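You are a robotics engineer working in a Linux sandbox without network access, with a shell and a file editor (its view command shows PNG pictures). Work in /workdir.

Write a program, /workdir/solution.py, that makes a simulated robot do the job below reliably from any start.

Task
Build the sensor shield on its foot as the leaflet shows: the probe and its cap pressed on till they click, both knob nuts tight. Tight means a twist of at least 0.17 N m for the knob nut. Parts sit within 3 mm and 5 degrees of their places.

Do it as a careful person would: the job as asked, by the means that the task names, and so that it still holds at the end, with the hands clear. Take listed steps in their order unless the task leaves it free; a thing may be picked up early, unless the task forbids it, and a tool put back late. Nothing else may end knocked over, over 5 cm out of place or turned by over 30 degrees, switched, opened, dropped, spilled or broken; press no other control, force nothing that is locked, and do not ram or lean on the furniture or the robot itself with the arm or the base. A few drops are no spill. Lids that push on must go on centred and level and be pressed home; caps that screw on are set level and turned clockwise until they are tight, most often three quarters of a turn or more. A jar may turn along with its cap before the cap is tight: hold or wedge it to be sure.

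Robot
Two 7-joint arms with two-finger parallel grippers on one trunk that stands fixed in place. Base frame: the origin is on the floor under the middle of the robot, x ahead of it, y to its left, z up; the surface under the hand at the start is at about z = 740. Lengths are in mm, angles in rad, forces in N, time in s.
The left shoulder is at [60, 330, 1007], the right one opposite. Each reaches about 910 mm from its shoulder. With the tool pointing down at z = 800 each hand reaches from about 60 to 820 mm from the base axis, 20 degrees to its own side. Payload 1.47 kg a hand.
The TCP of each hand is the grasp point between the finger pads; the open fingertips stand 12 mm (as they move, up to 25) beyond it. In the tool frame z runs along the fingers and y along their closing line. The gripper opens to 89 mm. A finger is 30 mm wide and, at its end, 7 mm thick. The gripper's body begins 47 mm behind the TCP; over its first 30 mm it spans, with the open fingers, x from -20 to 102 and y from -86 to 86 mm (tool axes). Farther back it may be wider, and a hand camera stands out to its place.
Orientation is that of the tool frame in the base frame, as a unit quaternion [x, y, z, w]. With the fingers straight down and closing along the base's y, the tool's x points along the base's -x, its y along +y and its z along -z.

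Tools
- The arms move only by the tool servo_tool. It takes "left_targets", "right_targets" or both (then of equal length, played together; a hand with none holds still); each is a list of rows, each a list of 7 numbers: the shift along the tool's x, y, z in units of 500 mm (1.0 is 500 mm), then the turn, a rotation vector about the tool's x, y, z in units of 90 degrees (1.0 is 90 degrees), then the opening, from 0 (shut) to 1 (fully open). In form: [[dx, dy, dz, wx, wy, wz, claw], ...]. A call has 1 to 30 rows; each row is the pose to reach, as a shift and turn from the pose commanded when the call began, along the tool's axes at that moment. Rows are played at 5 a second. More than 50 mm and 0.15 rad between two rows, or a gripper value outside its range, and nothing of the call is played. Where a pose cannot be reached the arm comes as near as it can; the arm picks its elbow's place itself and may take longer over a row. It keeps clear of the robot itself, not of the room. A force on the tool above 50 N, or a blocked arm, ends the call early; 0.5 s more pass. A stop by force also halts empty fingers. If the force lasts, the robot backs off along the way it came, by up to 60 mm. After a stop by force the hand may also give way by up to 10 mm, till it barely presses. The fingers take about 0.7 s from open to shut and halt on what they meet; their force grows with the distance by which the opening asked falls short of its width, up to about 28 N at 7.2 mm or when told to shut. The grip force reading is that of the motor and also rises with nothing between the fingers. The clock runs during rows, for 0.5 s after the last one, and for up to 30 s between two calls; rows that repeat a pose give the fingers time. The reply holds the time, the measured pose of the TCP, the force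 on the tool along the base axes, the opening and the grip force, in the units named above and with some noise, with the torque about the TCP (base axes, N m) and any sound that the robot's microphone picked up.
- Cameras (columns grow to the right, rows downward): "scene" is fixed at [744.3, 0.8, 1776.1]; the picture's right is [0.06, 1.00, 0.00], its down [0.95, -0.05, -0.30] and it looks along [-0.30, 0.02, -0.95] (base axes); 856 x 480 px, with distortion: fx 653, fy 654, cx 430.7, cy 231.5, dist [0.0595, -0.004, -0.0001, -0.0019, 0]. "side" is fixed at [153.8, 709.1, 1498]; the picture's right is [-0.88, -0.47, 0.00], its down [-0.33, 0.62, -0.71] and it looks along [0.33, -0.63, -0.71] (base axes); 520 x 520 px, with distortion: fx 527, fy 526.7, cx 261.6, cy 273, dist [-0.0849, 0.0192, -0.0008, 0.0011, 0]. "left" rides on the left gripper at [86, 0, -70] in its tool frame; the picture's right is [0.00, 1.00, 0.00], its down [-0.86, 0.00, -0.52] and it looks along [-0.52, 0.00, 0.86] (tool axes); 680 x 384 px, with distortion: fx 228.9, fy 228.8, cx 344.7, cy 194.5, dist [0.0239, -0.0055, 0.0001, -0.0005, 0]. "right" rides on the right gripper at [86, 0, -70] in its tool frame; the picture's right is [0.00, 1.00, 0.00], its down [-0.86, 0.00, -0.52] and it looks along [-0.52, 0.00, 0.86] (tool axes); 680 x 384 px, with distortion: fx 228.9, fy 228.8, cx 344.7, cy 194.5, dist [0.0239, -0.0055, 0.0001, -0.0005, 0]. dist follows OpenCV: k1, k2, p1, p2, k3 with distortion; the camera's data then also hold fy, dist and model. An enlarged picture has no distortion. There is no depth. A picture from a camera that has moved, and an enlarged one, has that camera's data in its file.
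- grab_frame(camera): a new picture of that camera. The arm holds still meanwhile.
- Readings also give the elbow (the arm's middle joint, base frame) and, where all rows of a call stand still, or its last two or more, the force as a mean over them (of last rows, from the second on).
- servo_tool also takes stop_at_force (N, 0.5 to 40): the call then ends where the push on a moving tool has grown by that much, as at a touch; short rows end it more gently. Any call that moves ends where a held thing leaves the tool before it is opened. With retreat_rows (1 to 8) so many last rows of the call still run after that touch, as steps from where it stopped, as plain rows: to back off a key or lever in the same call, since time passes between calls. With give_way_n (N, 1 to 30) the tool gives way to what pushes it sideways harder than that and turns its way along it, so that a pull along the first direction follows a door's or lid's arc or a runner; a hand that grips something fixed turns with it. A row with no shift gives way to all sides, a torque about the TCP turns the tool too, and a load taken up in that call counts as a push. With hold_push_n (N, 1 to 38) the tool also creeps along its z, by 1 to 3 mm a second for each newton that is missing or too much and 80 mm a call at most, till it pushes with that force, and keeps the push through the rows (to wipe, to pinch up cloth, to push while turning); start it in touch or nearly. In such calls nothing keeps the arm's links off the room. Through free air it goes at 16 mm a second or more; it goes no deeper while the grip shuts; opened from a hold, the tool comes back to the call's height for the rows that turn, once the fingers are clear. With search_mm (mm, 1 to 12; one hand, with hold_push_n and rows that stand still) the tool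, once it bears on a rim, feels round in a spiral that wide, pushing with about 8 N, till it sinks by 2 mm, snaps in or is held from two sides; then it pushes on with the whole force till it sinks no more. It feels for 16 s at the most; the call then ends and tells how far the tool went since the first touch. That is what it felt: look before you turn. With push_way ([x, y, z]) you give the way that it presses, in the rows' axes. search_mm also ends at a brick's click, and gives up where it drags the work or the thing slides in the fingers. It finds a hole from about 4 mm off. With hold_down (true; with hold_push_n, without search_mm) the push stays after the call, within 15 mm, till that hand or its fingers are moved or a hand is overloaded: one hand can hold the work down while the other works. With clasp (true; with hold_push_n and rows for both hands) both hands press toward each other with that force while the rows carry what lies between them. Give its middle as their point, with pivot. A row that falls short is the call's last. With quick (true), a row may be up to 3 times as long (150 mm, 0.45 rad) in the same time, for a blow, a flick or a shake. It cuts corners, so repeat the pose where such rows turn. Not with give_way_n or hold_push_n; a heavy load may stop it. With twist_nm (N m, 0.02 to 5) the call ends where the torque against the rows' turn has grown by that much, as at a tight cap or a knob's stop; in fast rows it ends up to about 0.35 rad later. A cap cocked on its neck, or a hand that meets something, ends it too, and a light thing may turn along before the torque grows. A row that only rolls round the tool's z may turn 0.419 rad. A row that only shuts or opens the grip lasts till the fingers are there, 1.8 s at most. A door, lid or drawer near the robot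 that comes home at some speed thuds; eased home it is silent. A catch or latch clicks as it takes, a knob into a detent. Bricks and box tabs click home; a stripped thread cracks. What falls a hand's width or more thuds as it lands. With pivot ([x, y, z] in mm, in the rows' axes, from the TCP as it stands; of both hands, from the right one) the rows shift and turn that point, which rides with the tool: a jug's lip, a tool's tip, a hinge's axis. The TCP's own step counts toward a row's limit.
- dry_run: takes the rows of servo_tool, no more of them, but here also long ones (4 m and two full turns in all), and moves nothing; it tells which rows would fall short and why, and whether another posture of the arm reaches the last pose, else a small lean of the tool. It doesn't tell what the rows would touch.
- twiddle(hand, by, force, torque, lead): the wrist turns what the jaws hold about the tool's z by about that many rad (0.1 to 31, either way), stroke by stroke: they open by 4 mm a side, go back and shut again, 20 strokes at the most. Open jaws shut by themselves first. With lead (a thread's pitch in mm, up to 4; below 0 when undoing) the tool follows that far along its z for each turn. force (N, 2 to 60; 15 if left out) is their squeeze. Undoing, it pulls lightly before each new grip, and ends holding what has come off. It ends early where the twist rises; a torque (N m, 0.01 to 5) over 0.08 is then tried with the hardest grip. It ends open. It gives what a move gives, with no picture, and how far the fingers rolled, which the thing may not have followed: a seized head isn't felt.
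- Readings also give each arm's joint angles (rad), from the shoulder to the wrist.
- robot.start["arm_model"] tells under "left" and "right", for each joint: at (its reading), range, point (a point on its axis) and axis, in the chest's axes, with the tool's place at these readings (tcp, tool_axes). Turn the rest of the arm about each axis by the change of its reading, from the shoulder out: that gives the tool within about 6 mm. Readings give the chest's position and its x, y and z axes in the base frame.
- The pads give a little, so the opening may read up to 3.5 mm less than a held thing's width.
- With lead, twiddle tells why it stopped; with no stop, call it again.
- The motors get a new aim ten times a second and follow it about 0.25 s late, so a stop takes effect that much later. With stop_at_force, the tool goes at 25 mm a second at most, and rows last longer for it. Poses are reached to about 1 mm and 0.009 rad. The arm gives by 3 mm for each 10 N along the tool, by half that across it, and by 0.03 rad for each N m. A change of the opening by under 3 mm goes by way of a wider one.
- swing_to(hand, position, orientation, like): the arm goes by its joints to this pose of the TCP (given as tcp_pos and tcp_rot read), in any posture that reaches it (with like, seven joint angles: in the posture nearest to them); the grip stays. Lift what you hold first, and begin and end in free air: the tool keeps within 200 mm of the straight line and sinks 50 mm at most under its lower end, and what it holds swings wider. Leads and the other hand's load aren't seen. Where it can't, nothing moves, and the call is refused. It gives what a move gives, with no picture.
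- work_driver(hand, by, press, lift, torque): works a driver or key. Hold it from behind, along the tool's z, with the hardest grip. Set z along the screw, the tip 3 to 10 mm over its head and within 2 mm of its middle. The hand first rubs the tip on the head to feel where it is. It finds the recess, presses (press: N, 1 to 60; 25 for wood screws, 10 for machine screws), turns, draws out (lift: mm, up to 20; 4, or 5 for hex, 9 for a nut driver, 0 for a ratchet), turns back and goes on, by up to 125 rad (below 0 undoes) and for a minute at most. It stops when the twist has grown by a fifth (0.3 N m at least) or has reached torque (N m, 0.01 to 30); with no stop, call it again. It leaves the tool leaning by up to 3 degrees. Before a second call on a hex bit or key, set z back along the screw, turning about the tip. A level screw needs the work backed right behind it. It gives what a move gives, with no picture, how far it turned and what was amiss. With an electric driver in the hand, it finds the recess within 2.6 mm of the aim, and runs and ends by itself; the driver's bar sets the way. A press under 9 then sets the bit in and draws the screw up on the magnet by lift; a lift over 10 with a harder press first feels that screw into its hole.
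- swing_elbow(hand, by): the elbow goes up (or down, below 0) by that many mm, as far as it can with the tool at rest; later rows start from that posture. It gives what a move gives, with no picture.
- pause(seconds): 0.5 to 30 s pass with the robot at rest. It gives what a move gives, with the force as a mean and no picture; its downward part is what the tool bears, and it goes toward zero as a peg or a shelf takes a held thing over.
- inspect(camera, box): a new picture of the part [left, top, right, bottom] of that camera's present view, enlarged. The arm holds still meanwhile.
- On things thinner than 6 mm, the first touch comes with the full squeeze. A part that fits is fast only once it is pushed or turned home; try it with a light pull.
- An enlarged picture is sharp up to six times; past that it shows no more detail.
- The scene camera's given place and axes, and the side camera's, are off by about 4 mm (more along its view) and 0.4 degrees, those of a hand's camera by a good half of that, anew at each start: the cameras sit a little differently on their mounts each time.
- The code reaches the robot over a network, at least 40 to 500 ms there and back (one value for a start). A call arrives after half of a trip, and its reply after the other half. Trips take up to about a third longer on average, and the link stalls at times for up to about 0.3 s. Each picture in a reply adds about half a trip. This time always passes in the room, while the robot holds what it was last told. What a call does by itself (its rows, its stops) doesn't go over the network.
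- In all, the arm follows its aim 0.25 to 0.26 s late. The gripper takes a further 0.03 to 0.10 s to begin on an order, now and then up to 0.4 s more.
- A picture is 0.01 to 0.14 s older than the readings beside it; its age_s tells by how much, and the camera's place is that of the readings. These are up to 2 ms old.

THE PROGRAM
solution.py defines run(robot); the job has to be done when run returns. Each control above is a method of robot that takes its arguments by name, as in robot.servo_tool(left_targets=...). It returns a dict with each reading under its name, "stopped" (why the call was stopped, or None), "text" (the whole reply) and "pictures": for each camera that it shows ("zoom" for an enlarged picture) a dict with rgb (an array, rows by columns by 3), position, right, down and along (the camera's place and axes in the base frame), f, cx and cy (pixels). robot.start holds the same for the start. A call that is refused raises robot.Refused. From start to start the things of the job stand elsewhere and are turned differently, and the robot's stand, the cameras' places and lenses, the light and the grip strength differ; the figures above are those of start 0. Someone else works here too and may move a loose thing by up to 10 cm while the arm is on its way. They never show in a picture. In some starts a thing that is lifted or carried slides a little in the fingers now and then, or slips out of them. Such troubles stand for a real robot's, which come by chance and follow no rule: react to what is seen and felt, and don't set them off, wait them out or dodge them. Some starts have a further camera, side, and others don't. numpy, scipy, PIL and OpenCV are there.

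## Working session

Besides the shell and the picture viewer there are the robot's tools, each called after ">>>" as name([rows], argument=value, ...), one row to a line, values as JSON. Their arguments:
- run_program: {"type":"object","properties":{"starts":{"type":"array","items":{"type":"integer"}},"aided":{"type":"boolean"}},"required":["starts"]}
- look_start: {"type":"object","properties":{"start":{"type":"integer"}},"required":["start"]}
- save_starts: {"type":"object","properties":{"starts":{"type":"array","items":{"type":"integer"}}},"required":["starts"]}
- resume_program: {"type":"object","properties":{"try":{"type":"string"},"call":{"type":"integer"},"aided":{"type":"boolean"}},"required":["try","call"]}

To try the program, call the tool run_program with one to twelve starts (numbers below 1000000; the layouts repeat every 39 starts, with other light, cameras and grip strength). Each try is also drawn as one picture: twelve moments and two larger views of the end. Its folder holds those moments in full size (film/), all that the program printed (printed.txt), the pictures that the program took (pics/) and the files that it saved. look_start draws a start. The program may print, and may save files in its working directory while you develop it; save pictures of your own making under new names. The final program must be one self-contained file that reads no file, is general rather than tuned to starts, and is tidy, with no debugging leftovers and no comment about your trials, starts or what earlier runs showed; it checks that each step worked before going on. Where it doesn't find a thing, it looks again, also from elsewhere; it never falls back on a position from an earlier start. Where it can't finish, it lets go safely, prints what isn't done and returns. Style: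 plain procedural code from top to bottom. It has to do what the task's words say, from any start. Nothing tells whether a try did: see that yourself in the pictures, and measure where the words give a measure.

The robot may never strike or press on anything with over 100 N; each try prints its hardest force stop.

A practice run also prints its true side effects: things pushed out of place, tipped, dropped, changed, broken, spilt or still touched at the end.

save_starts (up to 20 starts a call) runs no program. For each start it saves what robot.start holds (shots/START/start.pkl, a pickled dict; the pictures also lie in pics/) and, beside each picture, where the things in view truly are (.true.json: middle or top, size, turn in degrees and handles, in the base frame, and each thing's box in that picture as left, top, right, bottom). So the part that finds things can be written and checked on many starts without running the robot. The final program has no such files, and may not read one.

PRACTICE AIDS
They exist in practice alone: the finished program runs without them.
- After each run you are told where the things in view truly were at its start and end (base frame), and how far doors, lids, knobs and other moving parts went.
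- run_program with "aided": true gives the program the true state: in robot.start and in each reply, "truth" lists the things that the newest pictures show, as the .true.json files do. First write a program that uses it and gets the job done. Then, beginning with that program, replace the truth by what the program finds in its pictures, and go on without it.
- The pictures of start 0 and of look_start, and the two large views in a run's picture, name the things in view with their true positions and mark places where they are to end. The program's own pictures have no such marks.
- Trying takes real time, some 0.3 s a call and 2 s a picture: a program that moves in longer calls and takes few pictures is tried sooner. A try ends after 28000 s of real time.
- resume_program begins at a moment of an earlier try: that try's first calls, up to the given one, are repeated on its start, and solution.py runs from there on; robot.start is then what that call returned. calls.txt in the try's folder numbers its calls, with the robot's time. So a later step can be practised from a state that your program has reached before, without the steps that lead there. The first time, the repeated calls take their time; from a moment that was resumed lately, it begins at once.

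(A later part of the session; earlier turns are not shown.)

```bash
cd /workdir; cat dev/p1_base.py dev/p2_see.py
```

```text
import functools
import itertools

import cv2
import numpy as np
from scipy import ndimage
from scipy.optimize import least_squares
from scipy.spatial.transform import Rotation

HANDS = ("left", "right")
UP = np.array([0.0, 0.0, 1.0])
TOOL_DOWN = np.diag([-1.0, 1.0, -1.0])
CAMERA_PLACE = np.array([86.0, 0.0, -70.0])
CAMERA_AXES = np.array([[0.0, -0.8558, -0.5173], [1.0, 0.0, 0.0], [0.0, -0.5173, 0.8558]])
FULL_OPENING = 89.0
TABLE_Z = 740.0
MAT_Z = 751.0

world = {}


class Trouble(Exception):
    """A step did not go as it should."""


# ---------------------------------------------------------------- geometry

def unit(v):
    return v / np.linalg.norm(v, axis=-1, keepdims=True)


def heading(degrees):
    return np.array([np.cos(np.radians(degrees)), np.sin(np.radians(degrees)), 0.0])


def bearing(v):
    return float(np.degrees(np.arctan2(v[1], v[0])))


def turn(rotation_vector):
    return Rotation.from_rotvec(rotation_vector).as_matrix()


def turn_between(a, b):
    """Rotation vector, in the base frame, that takes the axes a to the axes b."""
    return Rotation.from_matrix(b @ a.T).as_rotvec()


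def attitude(yaw, tilt=0.0):
    """Tool axes: fingers down, camera facing along yaw; a positive tilt raises the camera's side."""
    return Rotation.from_euler("ZY", [yaw, tilt], degrees=True).as_matrix() @ TOOL_DOWN


# ---------------------------------------------------------------- kinematics

def forward(hand, joints):
    """Tool place, tool axes and Jacobian at the given joint angles."""
    model = world["arm_model"][hand]
    axes, shift = np.eye(3), np.array(world["chest position"])
    points, spins = [], []
    steps = turn(np.array(model["axis"]) * (joints - model["at"])[:, None])
    for point, axis, step in zip(np.array(model["point"]), model["axis"], steps):
        points.append(axes @ point + shift)
        spins.append(axes @ axis)
        shift = shift + axes @ (point - step @ point)
        axes = axes @ step
    place = axes @ model["tcp"] + shift
    jacobian = np.vstack([np.cross(spins, place - np.array(points)).T, 300 * np.array(spins).T])
    return place, axes @ np.array(model["tool_axes"]).T, jacobian


def shoulder(hand):
    return np.array(world["arm_model"][hand]["point"][0]) + world["chest position"]


def posture(hand, place, axes):
    """Elbow-up joint angles for a tool pose, clear of the joints' limits, or None."""
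    side = 1.0 if hand == "right" else -1.0
    flange = place - 247 * axes[:, 2] - shoulder(hand)
    if np.linalg.norm(flange) > 722:
        return None
    azimuth = bearing(flange)
    roll = (bearing(np.cross(axes[:, 1], UP)) - azimuth) % 360
    lean = np.arctan2(axes[:, 2] @ heading(azimuth), -axes[2, 2])
    joints = np.array([side * np.radians(azimuth), 0.2, 0.0, 1.8, 0.0, 1.3 - lean, side * np.radians(180 - roll)])
    for step in range(60):
        now, now_axes, jacobian = forward(hand, joints)
        miss = np.r_[place - now, 300 * turn_between(now_axes, axes)]
        if np.linalg.norm(miss) < 0.3 and step > 8:
            low, high = np.array(world["arm_model"][hand]["range"]).T
            return joints if min((joints - low).min(), (high - joints).min()) > 0.12 and joints[3] > 0.5 else None
        inverse = jacobian.T @ np.linalg.inv(jacobian @ jacobian.T + 100 * np.eye(6))
        pull = -0.3 * joints * [0, 0, 1, 0, 0.3, 0, 0] * (step < 12)
        change = inverse @ (miss - jacobian @ pull) + pull
        joints = joints + change / max(1.0, np.abs(change).max() / 0.3)
    return None


# ---------------------------------------------------------------- motion

def call(control, **arguments):
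    """Run one control of the robot; keep its readings, and count the catches that are heard to take or to let go."""
    try:
        reply = getattr(world["robot"], control)(**arguments)
    except world["robot"].Refused as refusal:
        raise Trouble(f"{control} was refused: {refusal}") from refusal
    world.update((name, value) for name, value in reply.items() if name.startswith(HANDS + ("chest",)))
    heard = str(reply.get("heard"))
    world["clicks"] += heard.count("snap") - heard.count("pop")
    return reply


def reading(hand):
    return np.array(world[hand + "_tcp_pos"]), Rotation.from_quat(world[hand + "_tcp_rot"]).as_matrix()


def tool(hand):
    """The tool's pose: the reading, corrected by what the last picture told of the hand's camera."""
    place, axes = reading(hand)
    return place + world[hand]["offset"], axes


def opening(hand):
    return world[hand + "_width"]


def fingertip(width):
    """How far the fingertips stand beyond the TCP."""
    return float(np.interp(width, [0, 14, 31, 50, 67, 89], [24.4, 25.1, 25.1, 23.0, 19.8, 12.5]))


def slide(hand, place=None, axes=None, width=None, step=45.0, rest=0, **options):
    """Move the tool in a straight line, with the fingers at a width in mm."""
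    arm = world[hand]
    if width is not None:
        arm["claw"] = float(np.clip(width / FULL_OPENING, 0, 1))
    start, start_axes = arm["aim"]
    goal = start if place is None else place - arm["offset"]
    goal_axes = start_axes if axes is None else axes
    shift, twist = start_axes.T @ (goal - start), start_axes.T @ turn_between(start_axes, goal_axes)
    count = int(np.clip(np.ceil(max(np.linalg.norm(shift) / step, np.linalg.norm(twist) / 0.14)), 1, 30 - rest))
    shares = np.minimum(np.arange(1, count + rest + 1) / count, 1.0)
    rows = [np.r_[shift * share / 500, twist * share / (np.pi / 2), arm["claw"]].tolist() for share in shares]
    reply = call("servo_tool", **{hand + "_targets": rows}, **options)
    arm["aim"] = reading(hand) if reply["stopped"] or "hold_push_n" in options else (goal, goal_axes)
    return reply


def nudge(hand, shift, spin=np.zeros(3), **options):
    """Move the tool by a shift and a turn from where it was last sent."""
    place, axes = world[hand]["aim"]
    return slide(hand, place + world[hand]["offset"] + shift, turn(spin) @ axes, **options)


def settle(hand, place, axes, within):
    """Take up what the arm falls short of a pose."""
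    for _ in range(8):
        now, now_axes = tool(hand)
        spin = turn_between(now_axes, axes)
        miss = place - now + np.cross(spin, 25 * axes[:, 2])
        if np.linalg.norm(miss * [1, 1, 0.4]) < within and np.linalg.norm(spin) < 0.012:
            return
        if nudge(hand, 0.6 * (place - now), 0.5 * spin, stop_at_force=6)["stopped"]:
            return


def swing(hand, place, axes, joints):
    """Go by the joints, through free air, to a pose in a given posture; tells whether nothing stopped the arm."""
    arm = world[hand]
    goal = place - arm["offset"]
    reply = call("swing_to", hand=hand, position=goal.tolist(),
                 orientation=Rotation.from_matrix(axes).as_quat().tolist(), like=joints.tolist())
    arm["aim"] = reading(hand) if reply["stopped"] else (goal, axes)
    return not reply["stopped"]


def begin(robot):
    world.clear()
    world.update(robot.start, robot=robot, failed=set(), unseen=[], clicks=0, surveys=0)
    for hand in HANDS:
        world[hand] = {"aim": reading(hand), "offset": np.zeros(3), "claw": 1.0, "mount": np.zeros(6),
                       "bias": np.zeros(3), "held": None, "goal": None, "parked": False}


# ---------------------------------------------------------------- cameras

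def project(view, points):
    """Pixels of base-frame points in a view."""
    local = (points - view["position"]) @ view["axes"]
    plane = local[..., :2] / np.maximum(local[..., 2:], 1.0)
    if "dist" in view:
        square = np.minimum((plane ** 2).sum(-1, keepdims=True), 3.5)
        plane = plane * (1 + view["dist"][0] * square + view["dist"][1] * square ** 2)
    return plane * view["f"] + [view["cx"], view["cy"]]


def sight(view, pixels):
    """Directions of the rays through pixels of an enlarged view."""
    plane = (np.asarray(pixels) - [view["cx"], view["cy"]]) / view["f"]
    return unit(np.concatenate([plane, np.ones_like(plane[..., :1])], -1) @ view["axes"].T)


def at_height(view, pixels, z):
    rays = sight(view, pixels)
    return view["position"] + rays * (z - view["position"][2]) / rays[..., 2:]


def mounted(hand, picture, mount=None, bias=None):
    """A picture as a view, with the camera's pose corrected for its mount and for the arm's bias."""
    mount, bias = (world[hand]["mount"], world[hand]["bias"]) if mount is None else (mount, bias)
    axes = np.column_stack([picture["right"], picture["down"], picture["along"]])
    tool_axes = axes @ CAMERA_AXES.T
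    return dict(picture, position=picture["position"] + axes @ mount[:3] - bias, axes=axes @ turn(mount[3:] / 1000),
                tool=(picture["position"] - tool_axes @ CAMERA_PLACE - bias, tool_axes), picture=picture, hand=hand)


def enlarge(hand, box):
    """An enlarged view from a hand's camera; the camera's place also tells the tool's pose."""
    picture = call("inspect", camera=hand, box=[float(edge) for edge in box])["pictures"]["zoom"]
    view = mounted(hand, dict(picture, opening=opening(hand)))
    world[hand]["offset"] = view["tool"][0] - reading(hand)[0]
    return view


def view_from(hand, place, axes):
    """What a hand's camera would cover with the tool in a pose."""
    return dict(world["pictures"][hand], position=place + axes @ CAMERA_PLACE, axes=axes @ CAMERA_AXES,
                tool=(place, axes), picture={"opening": opening(hand)})


def look_at(hand, points, margin):
    """An enlarged view that holds the given points with a margin in mm round them."""
    view = view_from(hand, *tool(hand))
    points = np.atleast_2d(points)
    pixels = project(view, (points[:, None] + margin * np.vstack([np.eye(3), -np.eye(3)])).reshape(-1, 3))
    size = np.array(view["rgb"].shape[1::-1], float)
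    half = size * np.clip((np.ptp(pixels, axis=0) / size).max(), 1 / 6, 1.0) / 2
    centre = np.clip((pixels.min(0) + pixels.max(0)) / 2, half, size - half)
    return enlarge(hand, np.r_[centre - half, centre + half])


# ---------------------------------------------------------------- shapes

ROD_SPAN = 37.0
ROD_TOP = 118.0
HOLES = [(ROD_SPAN, 3.45), (-ROD_SPAN, 3.45)]

# Each part is round: (height, radius) corners of its profile, then further rims as (height, offset, radius).
SHAPES = {
    "spacer": ([(0, 7), (16, 7)], [(0, 0, 3.5), (16, 0, 3.5)]),
    "nut": ([(0, 7.7), (3.8, 7.7), (3.8, 11.35), (18, 11.35)], [(0, 0, 3.8), (18, 0, 3.1)]),
    "probe": ([(0, 8), (25.4, 8), (25.4, 6), (30.8, 6), (31.5, 2), (47, 2)], []),
    "cap": ([(0, 9.45), (25, 9.45), (28, 9.3)], [(0, 0, 6)]),
    "ring": ([(0, 58.3), (14.4, 47.2), (14.4, 25.1), (24, 25.1)], [(24, 0, 22.4)] + [(14.4, *hole) for hole in HOLES]),
    "roof": ([(0, 58.3), (14.4, 47.2), (14.4, 8), (25.5, 8)], [(14.4, *hole) for hole in HOLES]),
    "foot": ([(0, 60), (16, 60), (16, 11), (23, 11)], [(23, 0, 8.5)]),
    "socket": ([(-7, 11), (0, 11)], [(0, 0, 8.5)]),
    "rod": ([(-20, 3), (-2, 3), (0, 2)], []),
}
LARGE = ("ring", "roof", "foot")


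def length(kind):
    return max(height for height, _ in SHAPES[kind][0])


def radius(kind):
    return max(across for _, across in SHAPES[kind][0])


def standing(kind, base, yaw=0.0):
    """A part by its base's middle and its axes: along its holes, across them, and from its base to its top."""
    return {"kind": kind, "base": np.array(base, float), "axes": turn(np.radians(yaw) * UP)}


def lying(kind, middle, yaw):
    axis = heading(yaw)
    return {"kind": kind, "base": middle - axis * length(kind) / 2,
            "axes": np.column_stack([-UP, np.cross(UP, axis), axis])}


def middle(part):
    return part["base"] + part["axes"][:, 2] * length(part["kind"]) / 2


def bulk(part):
    """The middle of a part's body, which for the probe leaves out its thin tip."""
    return part["base"] + part["axes"][:, 2] * min(13.0, length(part["kind"]) / 2)


def upright(part):
    return part["axes"][2, 2] > 0.7


def on_end(part):
    return abs(part["axes"][2, 2]) > 0.7


def bottom(part):
    return middle(part)[2] - (length(part["kind"]) / 2 if on_end(part) else radius(part["kind"]))


def moved(part, move):
    """The part shifted, and turned about its middle."""
    spin = turn(move[3:])
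    return dict(part, base=middle(part) + move[:3] + spin @ (part["base"] - middle(part)), axes=spin @ part["axes"])


def outline(part, eye):
    """Points on the edges of a part that show from a place, and the edges' directions there."""
    corners, rims = SHAPES[part["kind"]]
    eye = (eye - part["base"]) @ part["axes"]
    points, along = [], []
    for height, offset, across in [(height, 0, across) for height, across in corners if height > -20] + rims:
        angles = np.linspace(0, 2 * np.pi, int(np.clip(4 * across, 16, 56)), endpoint=False)
        points.append(np.column_stack([offset + across * np.cos(angles), across * np.sin(angles), height + 0 * angles]))
        along.append(np.column_stack([-np.sin(angles), np.cos(angles), 0 * angles]))
    for (low, across), (high, across_high) in zip(corners, corners[1:]):
        if across == across_high and np.hypot(*eye[:2]) > 1.2 * across:
            heights = np.arange(low + 0.5, high, 1.5)
            for side in (1, -1):
                angle = np.arctan2(eye[1], eye[0]) + side * np.arccos(across / np.hypot(*eye[:2]))
                points.append([[across * np.cos(angle), across * np.sin(angle), height] for height in heights])
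                along.append(np.tile(UP, (len(heights), 1)))
    points, along = np.vstack(points), np.vstack(along)
    way = points + unit(eye - points) * np.array([0.7, 1.5, 3, 6, 10, 16, 25])[:, None, None]
    heights, radii = np.transpose(corners)
    solid = np.interp(way[..., 2], heights + np.linspace(-0.12, 0.12, len(corners)), radii, left=0, right=0)
    shown = (np.hypot(way[..., 0], way[..., 1]) > solid - 0.1).all(0)
    return part["base"] + points[shown] @ part["axes"].T, along[shown] @ part["axes"].T


# ---------------------------------------------------------------- matching shapes to pictures

def sample(image, pixels):
    """Values of an image at pixels given in rows and columns of any number; zero outside it."""
    flat = np.clip(pixels.reshape(-1, 2), -9, 9999).astype(np.float32)
    padded = np.vstack([flat, np.zeros((-len(flat) % 1024, 2), np.float32)]).reshape(-1, 1024, 2)
    values = cv2.remap(image, padded, None, cv2.INTER_LINEAR)
    return values.reshape((-1,) + image.shape[2:])[:len(flat)].reshape(pixels.shape[:-1] + image.shape[2:])


def in_sight(view, points):
    pixels = project(view, points)
    return ((pixels > 1) & (pixels < np.array(view["rgb"].shape[1::-1]) - 2)).all(-1)


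def past_fingers(view, points):
    """Which points the fingers do not hide or touch."""
    place, axes = view["tool"]
    eye, rays = (view["position"] - place) @ axes, (points - view["position"]) @ axes + 1e-9
    gap, tip = view["picture"]["opening"] / 2 - 0.4, fingertip(view["picture"]["opening"])
    clear = np.ones(len(points), bool)
    for side in (1, -1):
        for box in (((-16, gap, tip - 45), (16, gap + 14, tip + 0.5)), ((-14, gap, -90), (14, gap + 50, tip - 42))):
            crossings = (np.array(box) * [1, side, 1] - eye)[:, None] / rays
            clear &= crossings.min(0).max(1) > np.minimum(crossings.max(0).min(1), 1.0)
    return clear


def past_mat(view, points):
    """Which points the mat's raised edge does not hide."""
    rays = view["position"] - points
    return (points[:, 2] > MAT_Z - 1) | ~world["mat"][cells(points + rays * (MAT_Z - points[:, 2:]) / rays[:, 2:])]


def pixel_size(view, point):
    return float((point - view["position"]) @ view["axes"][:, 2] / view["f"])


def edge_field(view, level):
    """The direction of the picture's edges (as a doubled angle), whatever their contrast, blurred by level."""
    fields = view["picture"].setdefault("edges", {})
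    if 0 not in fields:
        tone = cv2.GaussianBlur(np.log(view["rgb"].astype(np.float32) + 12), (0, 0), 1.0)
        tone = tone @ np.array([[0.33, 1.5, 0], [0.34, -1.5, -1.5], [0.33, 0, 1.5]], np.float32)
        across, down = cv2.Sobel(tone, -1, 1, 0) / 8, cv2.Sobel(tone, -1, 0, 1) / 8
        peak = cv2.dilate((across ** 2 + down ** 2).sum(-1), np.ones((5, 5), np.uint8)) + 0.015 ** 2
        fields[0] = np.dstack([(across ** 2 - down ** 2).sum(-1), 2 * (across * down).sum(-1)]) / peak[..., None]
    if level not in fields:
        fields[level] = cv2.GaussianBlur(fields[0], (0, 0), 2 ** (level / 2) * 0.6)
    return fields[level]


def evidence(view, part, moves, level=0):
    """For points of a part's outline: how well the picture's edges run along it after each of some small
    moves (from -1 to 1), the share of the outline that each point stands for, and its pixel."""
    points, along = outline(part, view["position"])
    shown = in_sight(view, points) & past_fingers(view, points) & past_mat(view, points)
    if shown.mean() < 0.4:
        return np.zeros((len(moves), 1)), np.ones(1), np.zeros((1, 2))
    points, along = points[shown], along[shown]
    pixels = project(view, points)
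    steps = project(view, points + 0.1 * along) - pixels + 1e-9
    (x, y), shares = unit(steps).T, np.linalg.norm(steps, axis=1)
    places = (points - middle(part)) @ turn(moves[:, 3:]).transpose(0, 2, 1) + middle(part) + moves[:, None, :3]
    field = sample(edge_field(view, level), project(view, places))
    return field[..., 0] * (y * y - x * x) - field[..., 1] * 2 * x * y, shares / shares.sum(), pixels


def fit(view, part, freedoms, rounds=9, pull=0.0):
    """Move a part, by up to each of the given moves either way, to where its edges agree best with a view."""
    freedoms = np.array(freedoms, float)
    count = {1: 15, 2: 5, 3: 4}.get(len(freedoms), 2)
    grid = np.stack(np.meshgrid(*[np.arange(-count, count + 1) / count] * len(freedoms)), -1).reshape(-1, len(freedoms))
    sweep = np.linalg.norm(freedoms[:, :3], axis=1) + np.linalg.norm(freedoms[:, 3:], axis=1) * radius(part["kind"])
    spacing = sweep.max() / count / max(pixel_size(view, middle(part)), 0.02)
    total = np.zeros(len(freedoms))
    for _ in range(rounds):
        level = int(np.clip(np.round(2 * np.log2(spacing)), 0, 8))
        values, shares, _ = evidence(view, part, grid @ freedoms, level)
        scores = values @ shares
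        best = np.argmax(scores - (pull * abs(scores.max()) + 1e-6) * ((total + grid) ** 2).sum(1))
        part, total = moved(part, grid[best] @ freedoms), total + grid[best]
        if spacing < 0.4:
            break
        grid, spacing = grid * 0.4, spacing * 0.4
    return dict(part, score=float(scores[best]))


def scan(view, part, reach, pull=0.0):
    """A part moved level to where its edges agree best with a view, searched finely enough for a rod's tip."""
    steps = np.mgrid[-reach:reach + 0.1:0.25, -reach:reach + 0.1:0.25].reshape(2, -1).T
    moves = np.column_stack([steps, np.zeros((len(steps), 4))])
    values, shares, _ = evidence(view, part, moves, 1)
    best = np.argmax(values @ shares - pull * np.minimum(np.linalg.norm(steps, axis=1), 2))
    return fit(view, moved(part, moves[best]), level_moves(0.3))


def level_moves(reach, twist=0.0):
    """The freedoms of a part that rests on a level surface."""
    return [[reach, 0, 0, 0, 0, 0], [0, reach, 0, 0, 0, 0]] + [[0, 0, 0, 0, 0, np.radians(twist)]] * (twist > 0)


# ---------------------------------------------------------------- colours

def green(rgb):
    rgb = rgb + 4.0
    return (rgb[..., 1] > 1.1 * rgb[..., 0]) & (rgb[..., 1] > 1.04 * rgb[..., 2])


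def materials(view):
    """Masks of the materials in a view, told apart by their colour against the mat's in the same camera."""
    if "materials" not in view["picture"]:
        tone = np.log((cv2.GaussianBlur(view["rgb"].astype(np.float32), (0, 0), 1.2) + 4) / world[view["hand"]]["mat colour"])
        red, blue = tone[..., 0] - tone[..., 1] - 0.30, tone[..., 2] - tone[..., 1] - 0.18
        warm, pink, light = 0.66 * red - 0.75 * blue, 0.75 * red + 0.66 * blue, tone.mean(-1)
        mat = (pink < -0.22) & (warm < 0.12)
        grey = ~mat & (warm < 0.15)
        brown = warm > 0.48
        beige = ~(mat | grey | brown) & (pink < -0.05)
        masks = {"mat": mat, "wood": ~(mat | grey | brown | beige), "beige": beige, "brown": brown,
                 "grey": grey | (light < -0.9) & ~mat, "dark": light < -0.45, "white": grey & (light > 0.2),
                 "glare": view["rgb"].max(-1) > 248}
        view["picture"]["materials"] = {name: mask.astype(np.float32) for name, mask in masks.items()}
    return view["picture"]["materials"]


def silhouette(view, part, grown=0.0):
    """A mask of the pixels that a part covers."""
    mask = np.zeros(view["rgb"].shape[:2], np.uint8)
    corners = SHAPES[part["kind"]][0]
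    circle = np.array([heading(angle) for angle in range(0, 360, 12)])
    for ends in zip(corners, corners[1:]):
        points = np.vstack([circle * (across + grown) + UP * (height + side * grown)
                            for (height, across), side in zip(ends, (-1, 1))])
        pixels = np.clip(project(view, part["base"] + points @ part["axes"].T), -3000, 3000)
        cv2.fillConvexPoly(mask, cv2.convexHull(pixels.round().astype(np.int32)), 1)
    return mask > 0


# ---------------------------------------------------------------- finding parts

MAP_CORNER = np.array([0.0, -800.0])
MAP_SIZE = (1100, 1600)
COLOURS = {"spacer": "grey", "nut": "grey", "probe": "beige", "cap": "brown", "ring": "white", "roof": "white", "foot": "grey"}


def cells(points):
    """Indices into the maps of the table, which have a cell for each mm."""
    index = np.clip(np.rint(points[..., :2] - MAP_CORNER), 0, np.array(MAP_SIZE) - 1).astype(int)
    return index[..., 0], index[..., 1]


def plane(z, step=1):
    x, y = np.mgrid[0:MAP_SIZE[0]:step, 0:MAP_SIZE[1]:step].astype(np.float32)
    return np.dstack([x + MAP_CORNER[0], y + MAP_CORNER[1], np.full_like(x, z)])


def surface(point):
    return MAT_Z if world["mat"][cells(point)] else TABLE_Z


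def blobs(view, material, inner, outer, least):
    """Places where a material fills a band of radii but not a wider band, seen from above."""
    points = plane(MAT_Z + 5, 2)
    pixels = project(view, points)
    shown = in_sight(view, points).astype(np.float32)
    mask = cv2.morphologyEx(sample(materials(view)[material], pixels), cv2.MORPH_CLOSE, np.ones((5, 5), np.uint8)) * shown
    distance = 2 * np.hypot(*np.mgrid[-(outer[1] // 2):outer[1] // 2 + 1, -(outer[1] // 2):outer[1] // 2 + 1])
    shares = []
    for low, high in (inner, outer):
        band = ((distance >= low) & (distance <= high)).astype(np.float32)
        seen = cv2.filter2D(shown, -1, band / band.sum())
        shares.append(cv2.filter2D(mask, -1, band / band.sum()) / np.maximum(seen, 0.6))
    response = cv2.GaussianBlur(shares[0] - shares[1], (0, 0), 1.2)
    peaks = (response > least) & (response >= cv2.dilate(response, np.ones((inner[1] + 1,) * 2, np.uint8)))
    return pixels[peaks]


def resting(view, pixel, height):
    """The point on a pixel's ray that is a given height over the mat or the table."""
    point = at_height(view, pixel, MAT_Z + height)
    return at_height(view, pixel, surface(point) + height)


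def rated(view, part):
    """The part with a rating of how its edges show all round, and of its colour against that round it."""
    masks, inside = materials(view), silhouette(view, part, -0.7)
    around = silhouette(view, part, 3.5) & ~silhouette(view, part, 1.2)
    values, shares, pixels = evidence(view, part, np.zeros((1, 6)), 1)
    if not inside.any() or not around.any() or len(shares) < 10:
        return dict(part, rating=0.0)
    sector = np.digitize(np.arctan2(*(pixels - shares @ pixels).T), np.linspace(-np.pi, np.pi, 7)[1:-1])
    sectors = np.sort(np.bincount(sector, values[0] * shares, 6) / (np.bincount(sector, shares, 6) + 1e-3))
    colour = masks[COLOURS[part["kind"]]]
    rating = (values[0] @ shares + sectors[:2].mean()) / 2 * (1 - 0.6 * colour[around].mean())
    rating *= min(1.0, np.maximum(colour, 0.6 * masks["glare"])[inside].mean() + 0.25)
    if part["kind"] == "nut":
        rating *= min(1.0, masks["dark"][inside].mean() + 0.4)
    if part["kind"] == "probe":
        rating *= max(0.6, 1 - 2 * masks["mat"][inside].mean())
    if part["kind"] in LARGE:
        core = silhouette(view, dict(part, kind="socket", base=part["base"] + 15 * UP))
        hollow = (masks["mat"] + masks["wood"])[core].sum() > 0.3 * core.sum()
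        rating *= 1.0 if hollow == (part["kind"] == "ring") else 0.5
    if abs(bottom(part) - surface(bulk(part))) > 3:
        rating *= 0.6
    whole = in_sight(view, outline(part, view["position"])[0]).mean()
    return dict(part, rating=float(rating * whole ** 0.5), grain=pixel_size(view, middle(part)) / whole ** 4)


def small_part(view, pixel, kind):
    """The best reading of a blob as a small part of one kind: upright, upside down or lying, on the mat or the table."""
    readings = []
    for level in {surface(at_height(view, pixel, MAT_Z + 5) + 10 * heading(angle)) for angle in range(0, 360, 90)}:
        base = at_height(view, pixel, level + length(kind) * 0.45) - UP * length(kind) * 0.45
        readings += [fit(view, moved(standing(kind, base), np.r_[0, 0, 0, roll, 0, 0]), level_moves(7))
                     for roll in ((0, np.pi) if kind in ("nut", "cap") else (0,))]
        centre = at_height(view, pixel, level + radius(kind))
        trials = [fit(view, lying(kind, centre + heading(yaw) * 9 * (kind == "probe"), yaw), level_moves(5), 1)
                  for yaw in range(0, 180 if kind == "spacer" else 360, 20)]
        for trial in sorted(trials, key=lambda trial: -trial["score"])[:2 if kind == "spacer" else 4]:
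            readings.append(fit(view, trial, level_moves(2, 14)))
    return max((rated(view, reading) for reading in readings), key=lambda reading: reading["rating"])


def hole_line(view, part):
    """A ring or the roof turned about its axis to where its holes show."""
    angles = np.radians(np.arange(0, 360))
    circle = np.column_stack([np.cos(angles), np.sin(angles), 0 * angles]) * ROD_SPAN + 13 * UP
    pixels = project(view, part["base"] + circle @ part["axes"].T)
    light = sample(view["rgb"].astype(np.float32), pixels).mean(-1)
    dip = np.maximum(ndimage.grey_closing(light, 25, mode="wrap") - light, 0)
    best = np.argmax(ndimage.gaussian_filter1d(dip[:180] + dip[180:], 3, mode="wrap"))
    return moved(part, np.r_[0, 0, 0, part["axes"][:, 2] * angles[best]])


def refitted(view, part):
    """A part that rests on the table, moved by a little to where a view shows it, and rated."""
    return rated(view, fit(view, part, level_moves(2, 0 if on_end(part) and part["kind"] not in LARGE else 4)))


def large_part(view, pixel, kind):
    """The best reading of a blob as a ring, the roof or the foot."""
    part = fit(view, standing(kind, resting(view, pixel, 8) - UP * 8), level_moves(10))
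    if kind != "foot":
        part = fit(view, hole_line(view, part), level_moves(1.5, 3))
    return rated(view, part)


def find_parts(view):
    """All the parts that show in a view."""
    if "parts" not in view:
        found = [large_part(view, pixel, kind) for pixel in blobs(view, "grey", (30, 52), (64, 72), 0.45) for kind in LARGE]
        for material in ("grey", "beige", "brown"):
            for pixel in blobs(view, material, (0, 6), (17, 21), 0.42):
                found += [small_part(view, pixel, kind) for kind in COLOURS if COLOURS[kind] == material and kind not in LARGE]
        view["parts"] = distinct(sorted((part for part in found if part["rating"] > 0.1), key=lambda part: -part["rating"]))
    return view["parts"]


def overlap(part, other):
    apart = np.linalg.norm((bulk(part) - bulk(other))[:2])
    return apart < 0.8 * (radius(part["kind"]) + radius(other["kind"]))


def distinct(parts):
    """Of parts that take up the same place, the first."""
    kept = []
    for part in parts:
        if not any(overlap(part, other) for other in kept):
            kept.append(part)
    return kept


def map_mat(views):
    """Find the mat: its colour in each camera, and its outline."""
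    points, mat = plane(MAT_Z), np.zeros(MAP_SIZE, bool)
    for view in views:
        mat |= green(sample(view["rgb"], project(view, points)))
    labels = ndimage.label(ndimage.binary_opening(mat, np.ones((9, 9))))[0]
    if labels.max() == 0:
        raise Trouble("the mat is not in sight")
    mat = labels == np.bincount(labels[labels > 0]).argmax()
    for hand in {view["hand"] for view in views}:
        colours = [sample(view["rgb"], project(view, points[mat][::50])) for view in views if view["hand"] == hand]
        colours = np.vstack(colours)
        world[hand]["mat colour"] = np.median(colours[green(colours)], axis=0).astype(np.float32) + 4
    centre, size, angle = cv2.minAreaRect(np.argwhere(mat.T).astype(np.float32))
    corners = cv2.boxPoints((centre, (size[0] + 6, size[1] + 6), angle))
    world["mat"] = cv2.fillConvexPoly(np.zeros(MAP_SIZE, np.uint8), corners.round().astype(np.int32), 1) > 0
    world["mat limits"] = corners.min(0)[::-1] + MAP_CORNER, corners.max(0)[::-1] + MAP_CORNER
```

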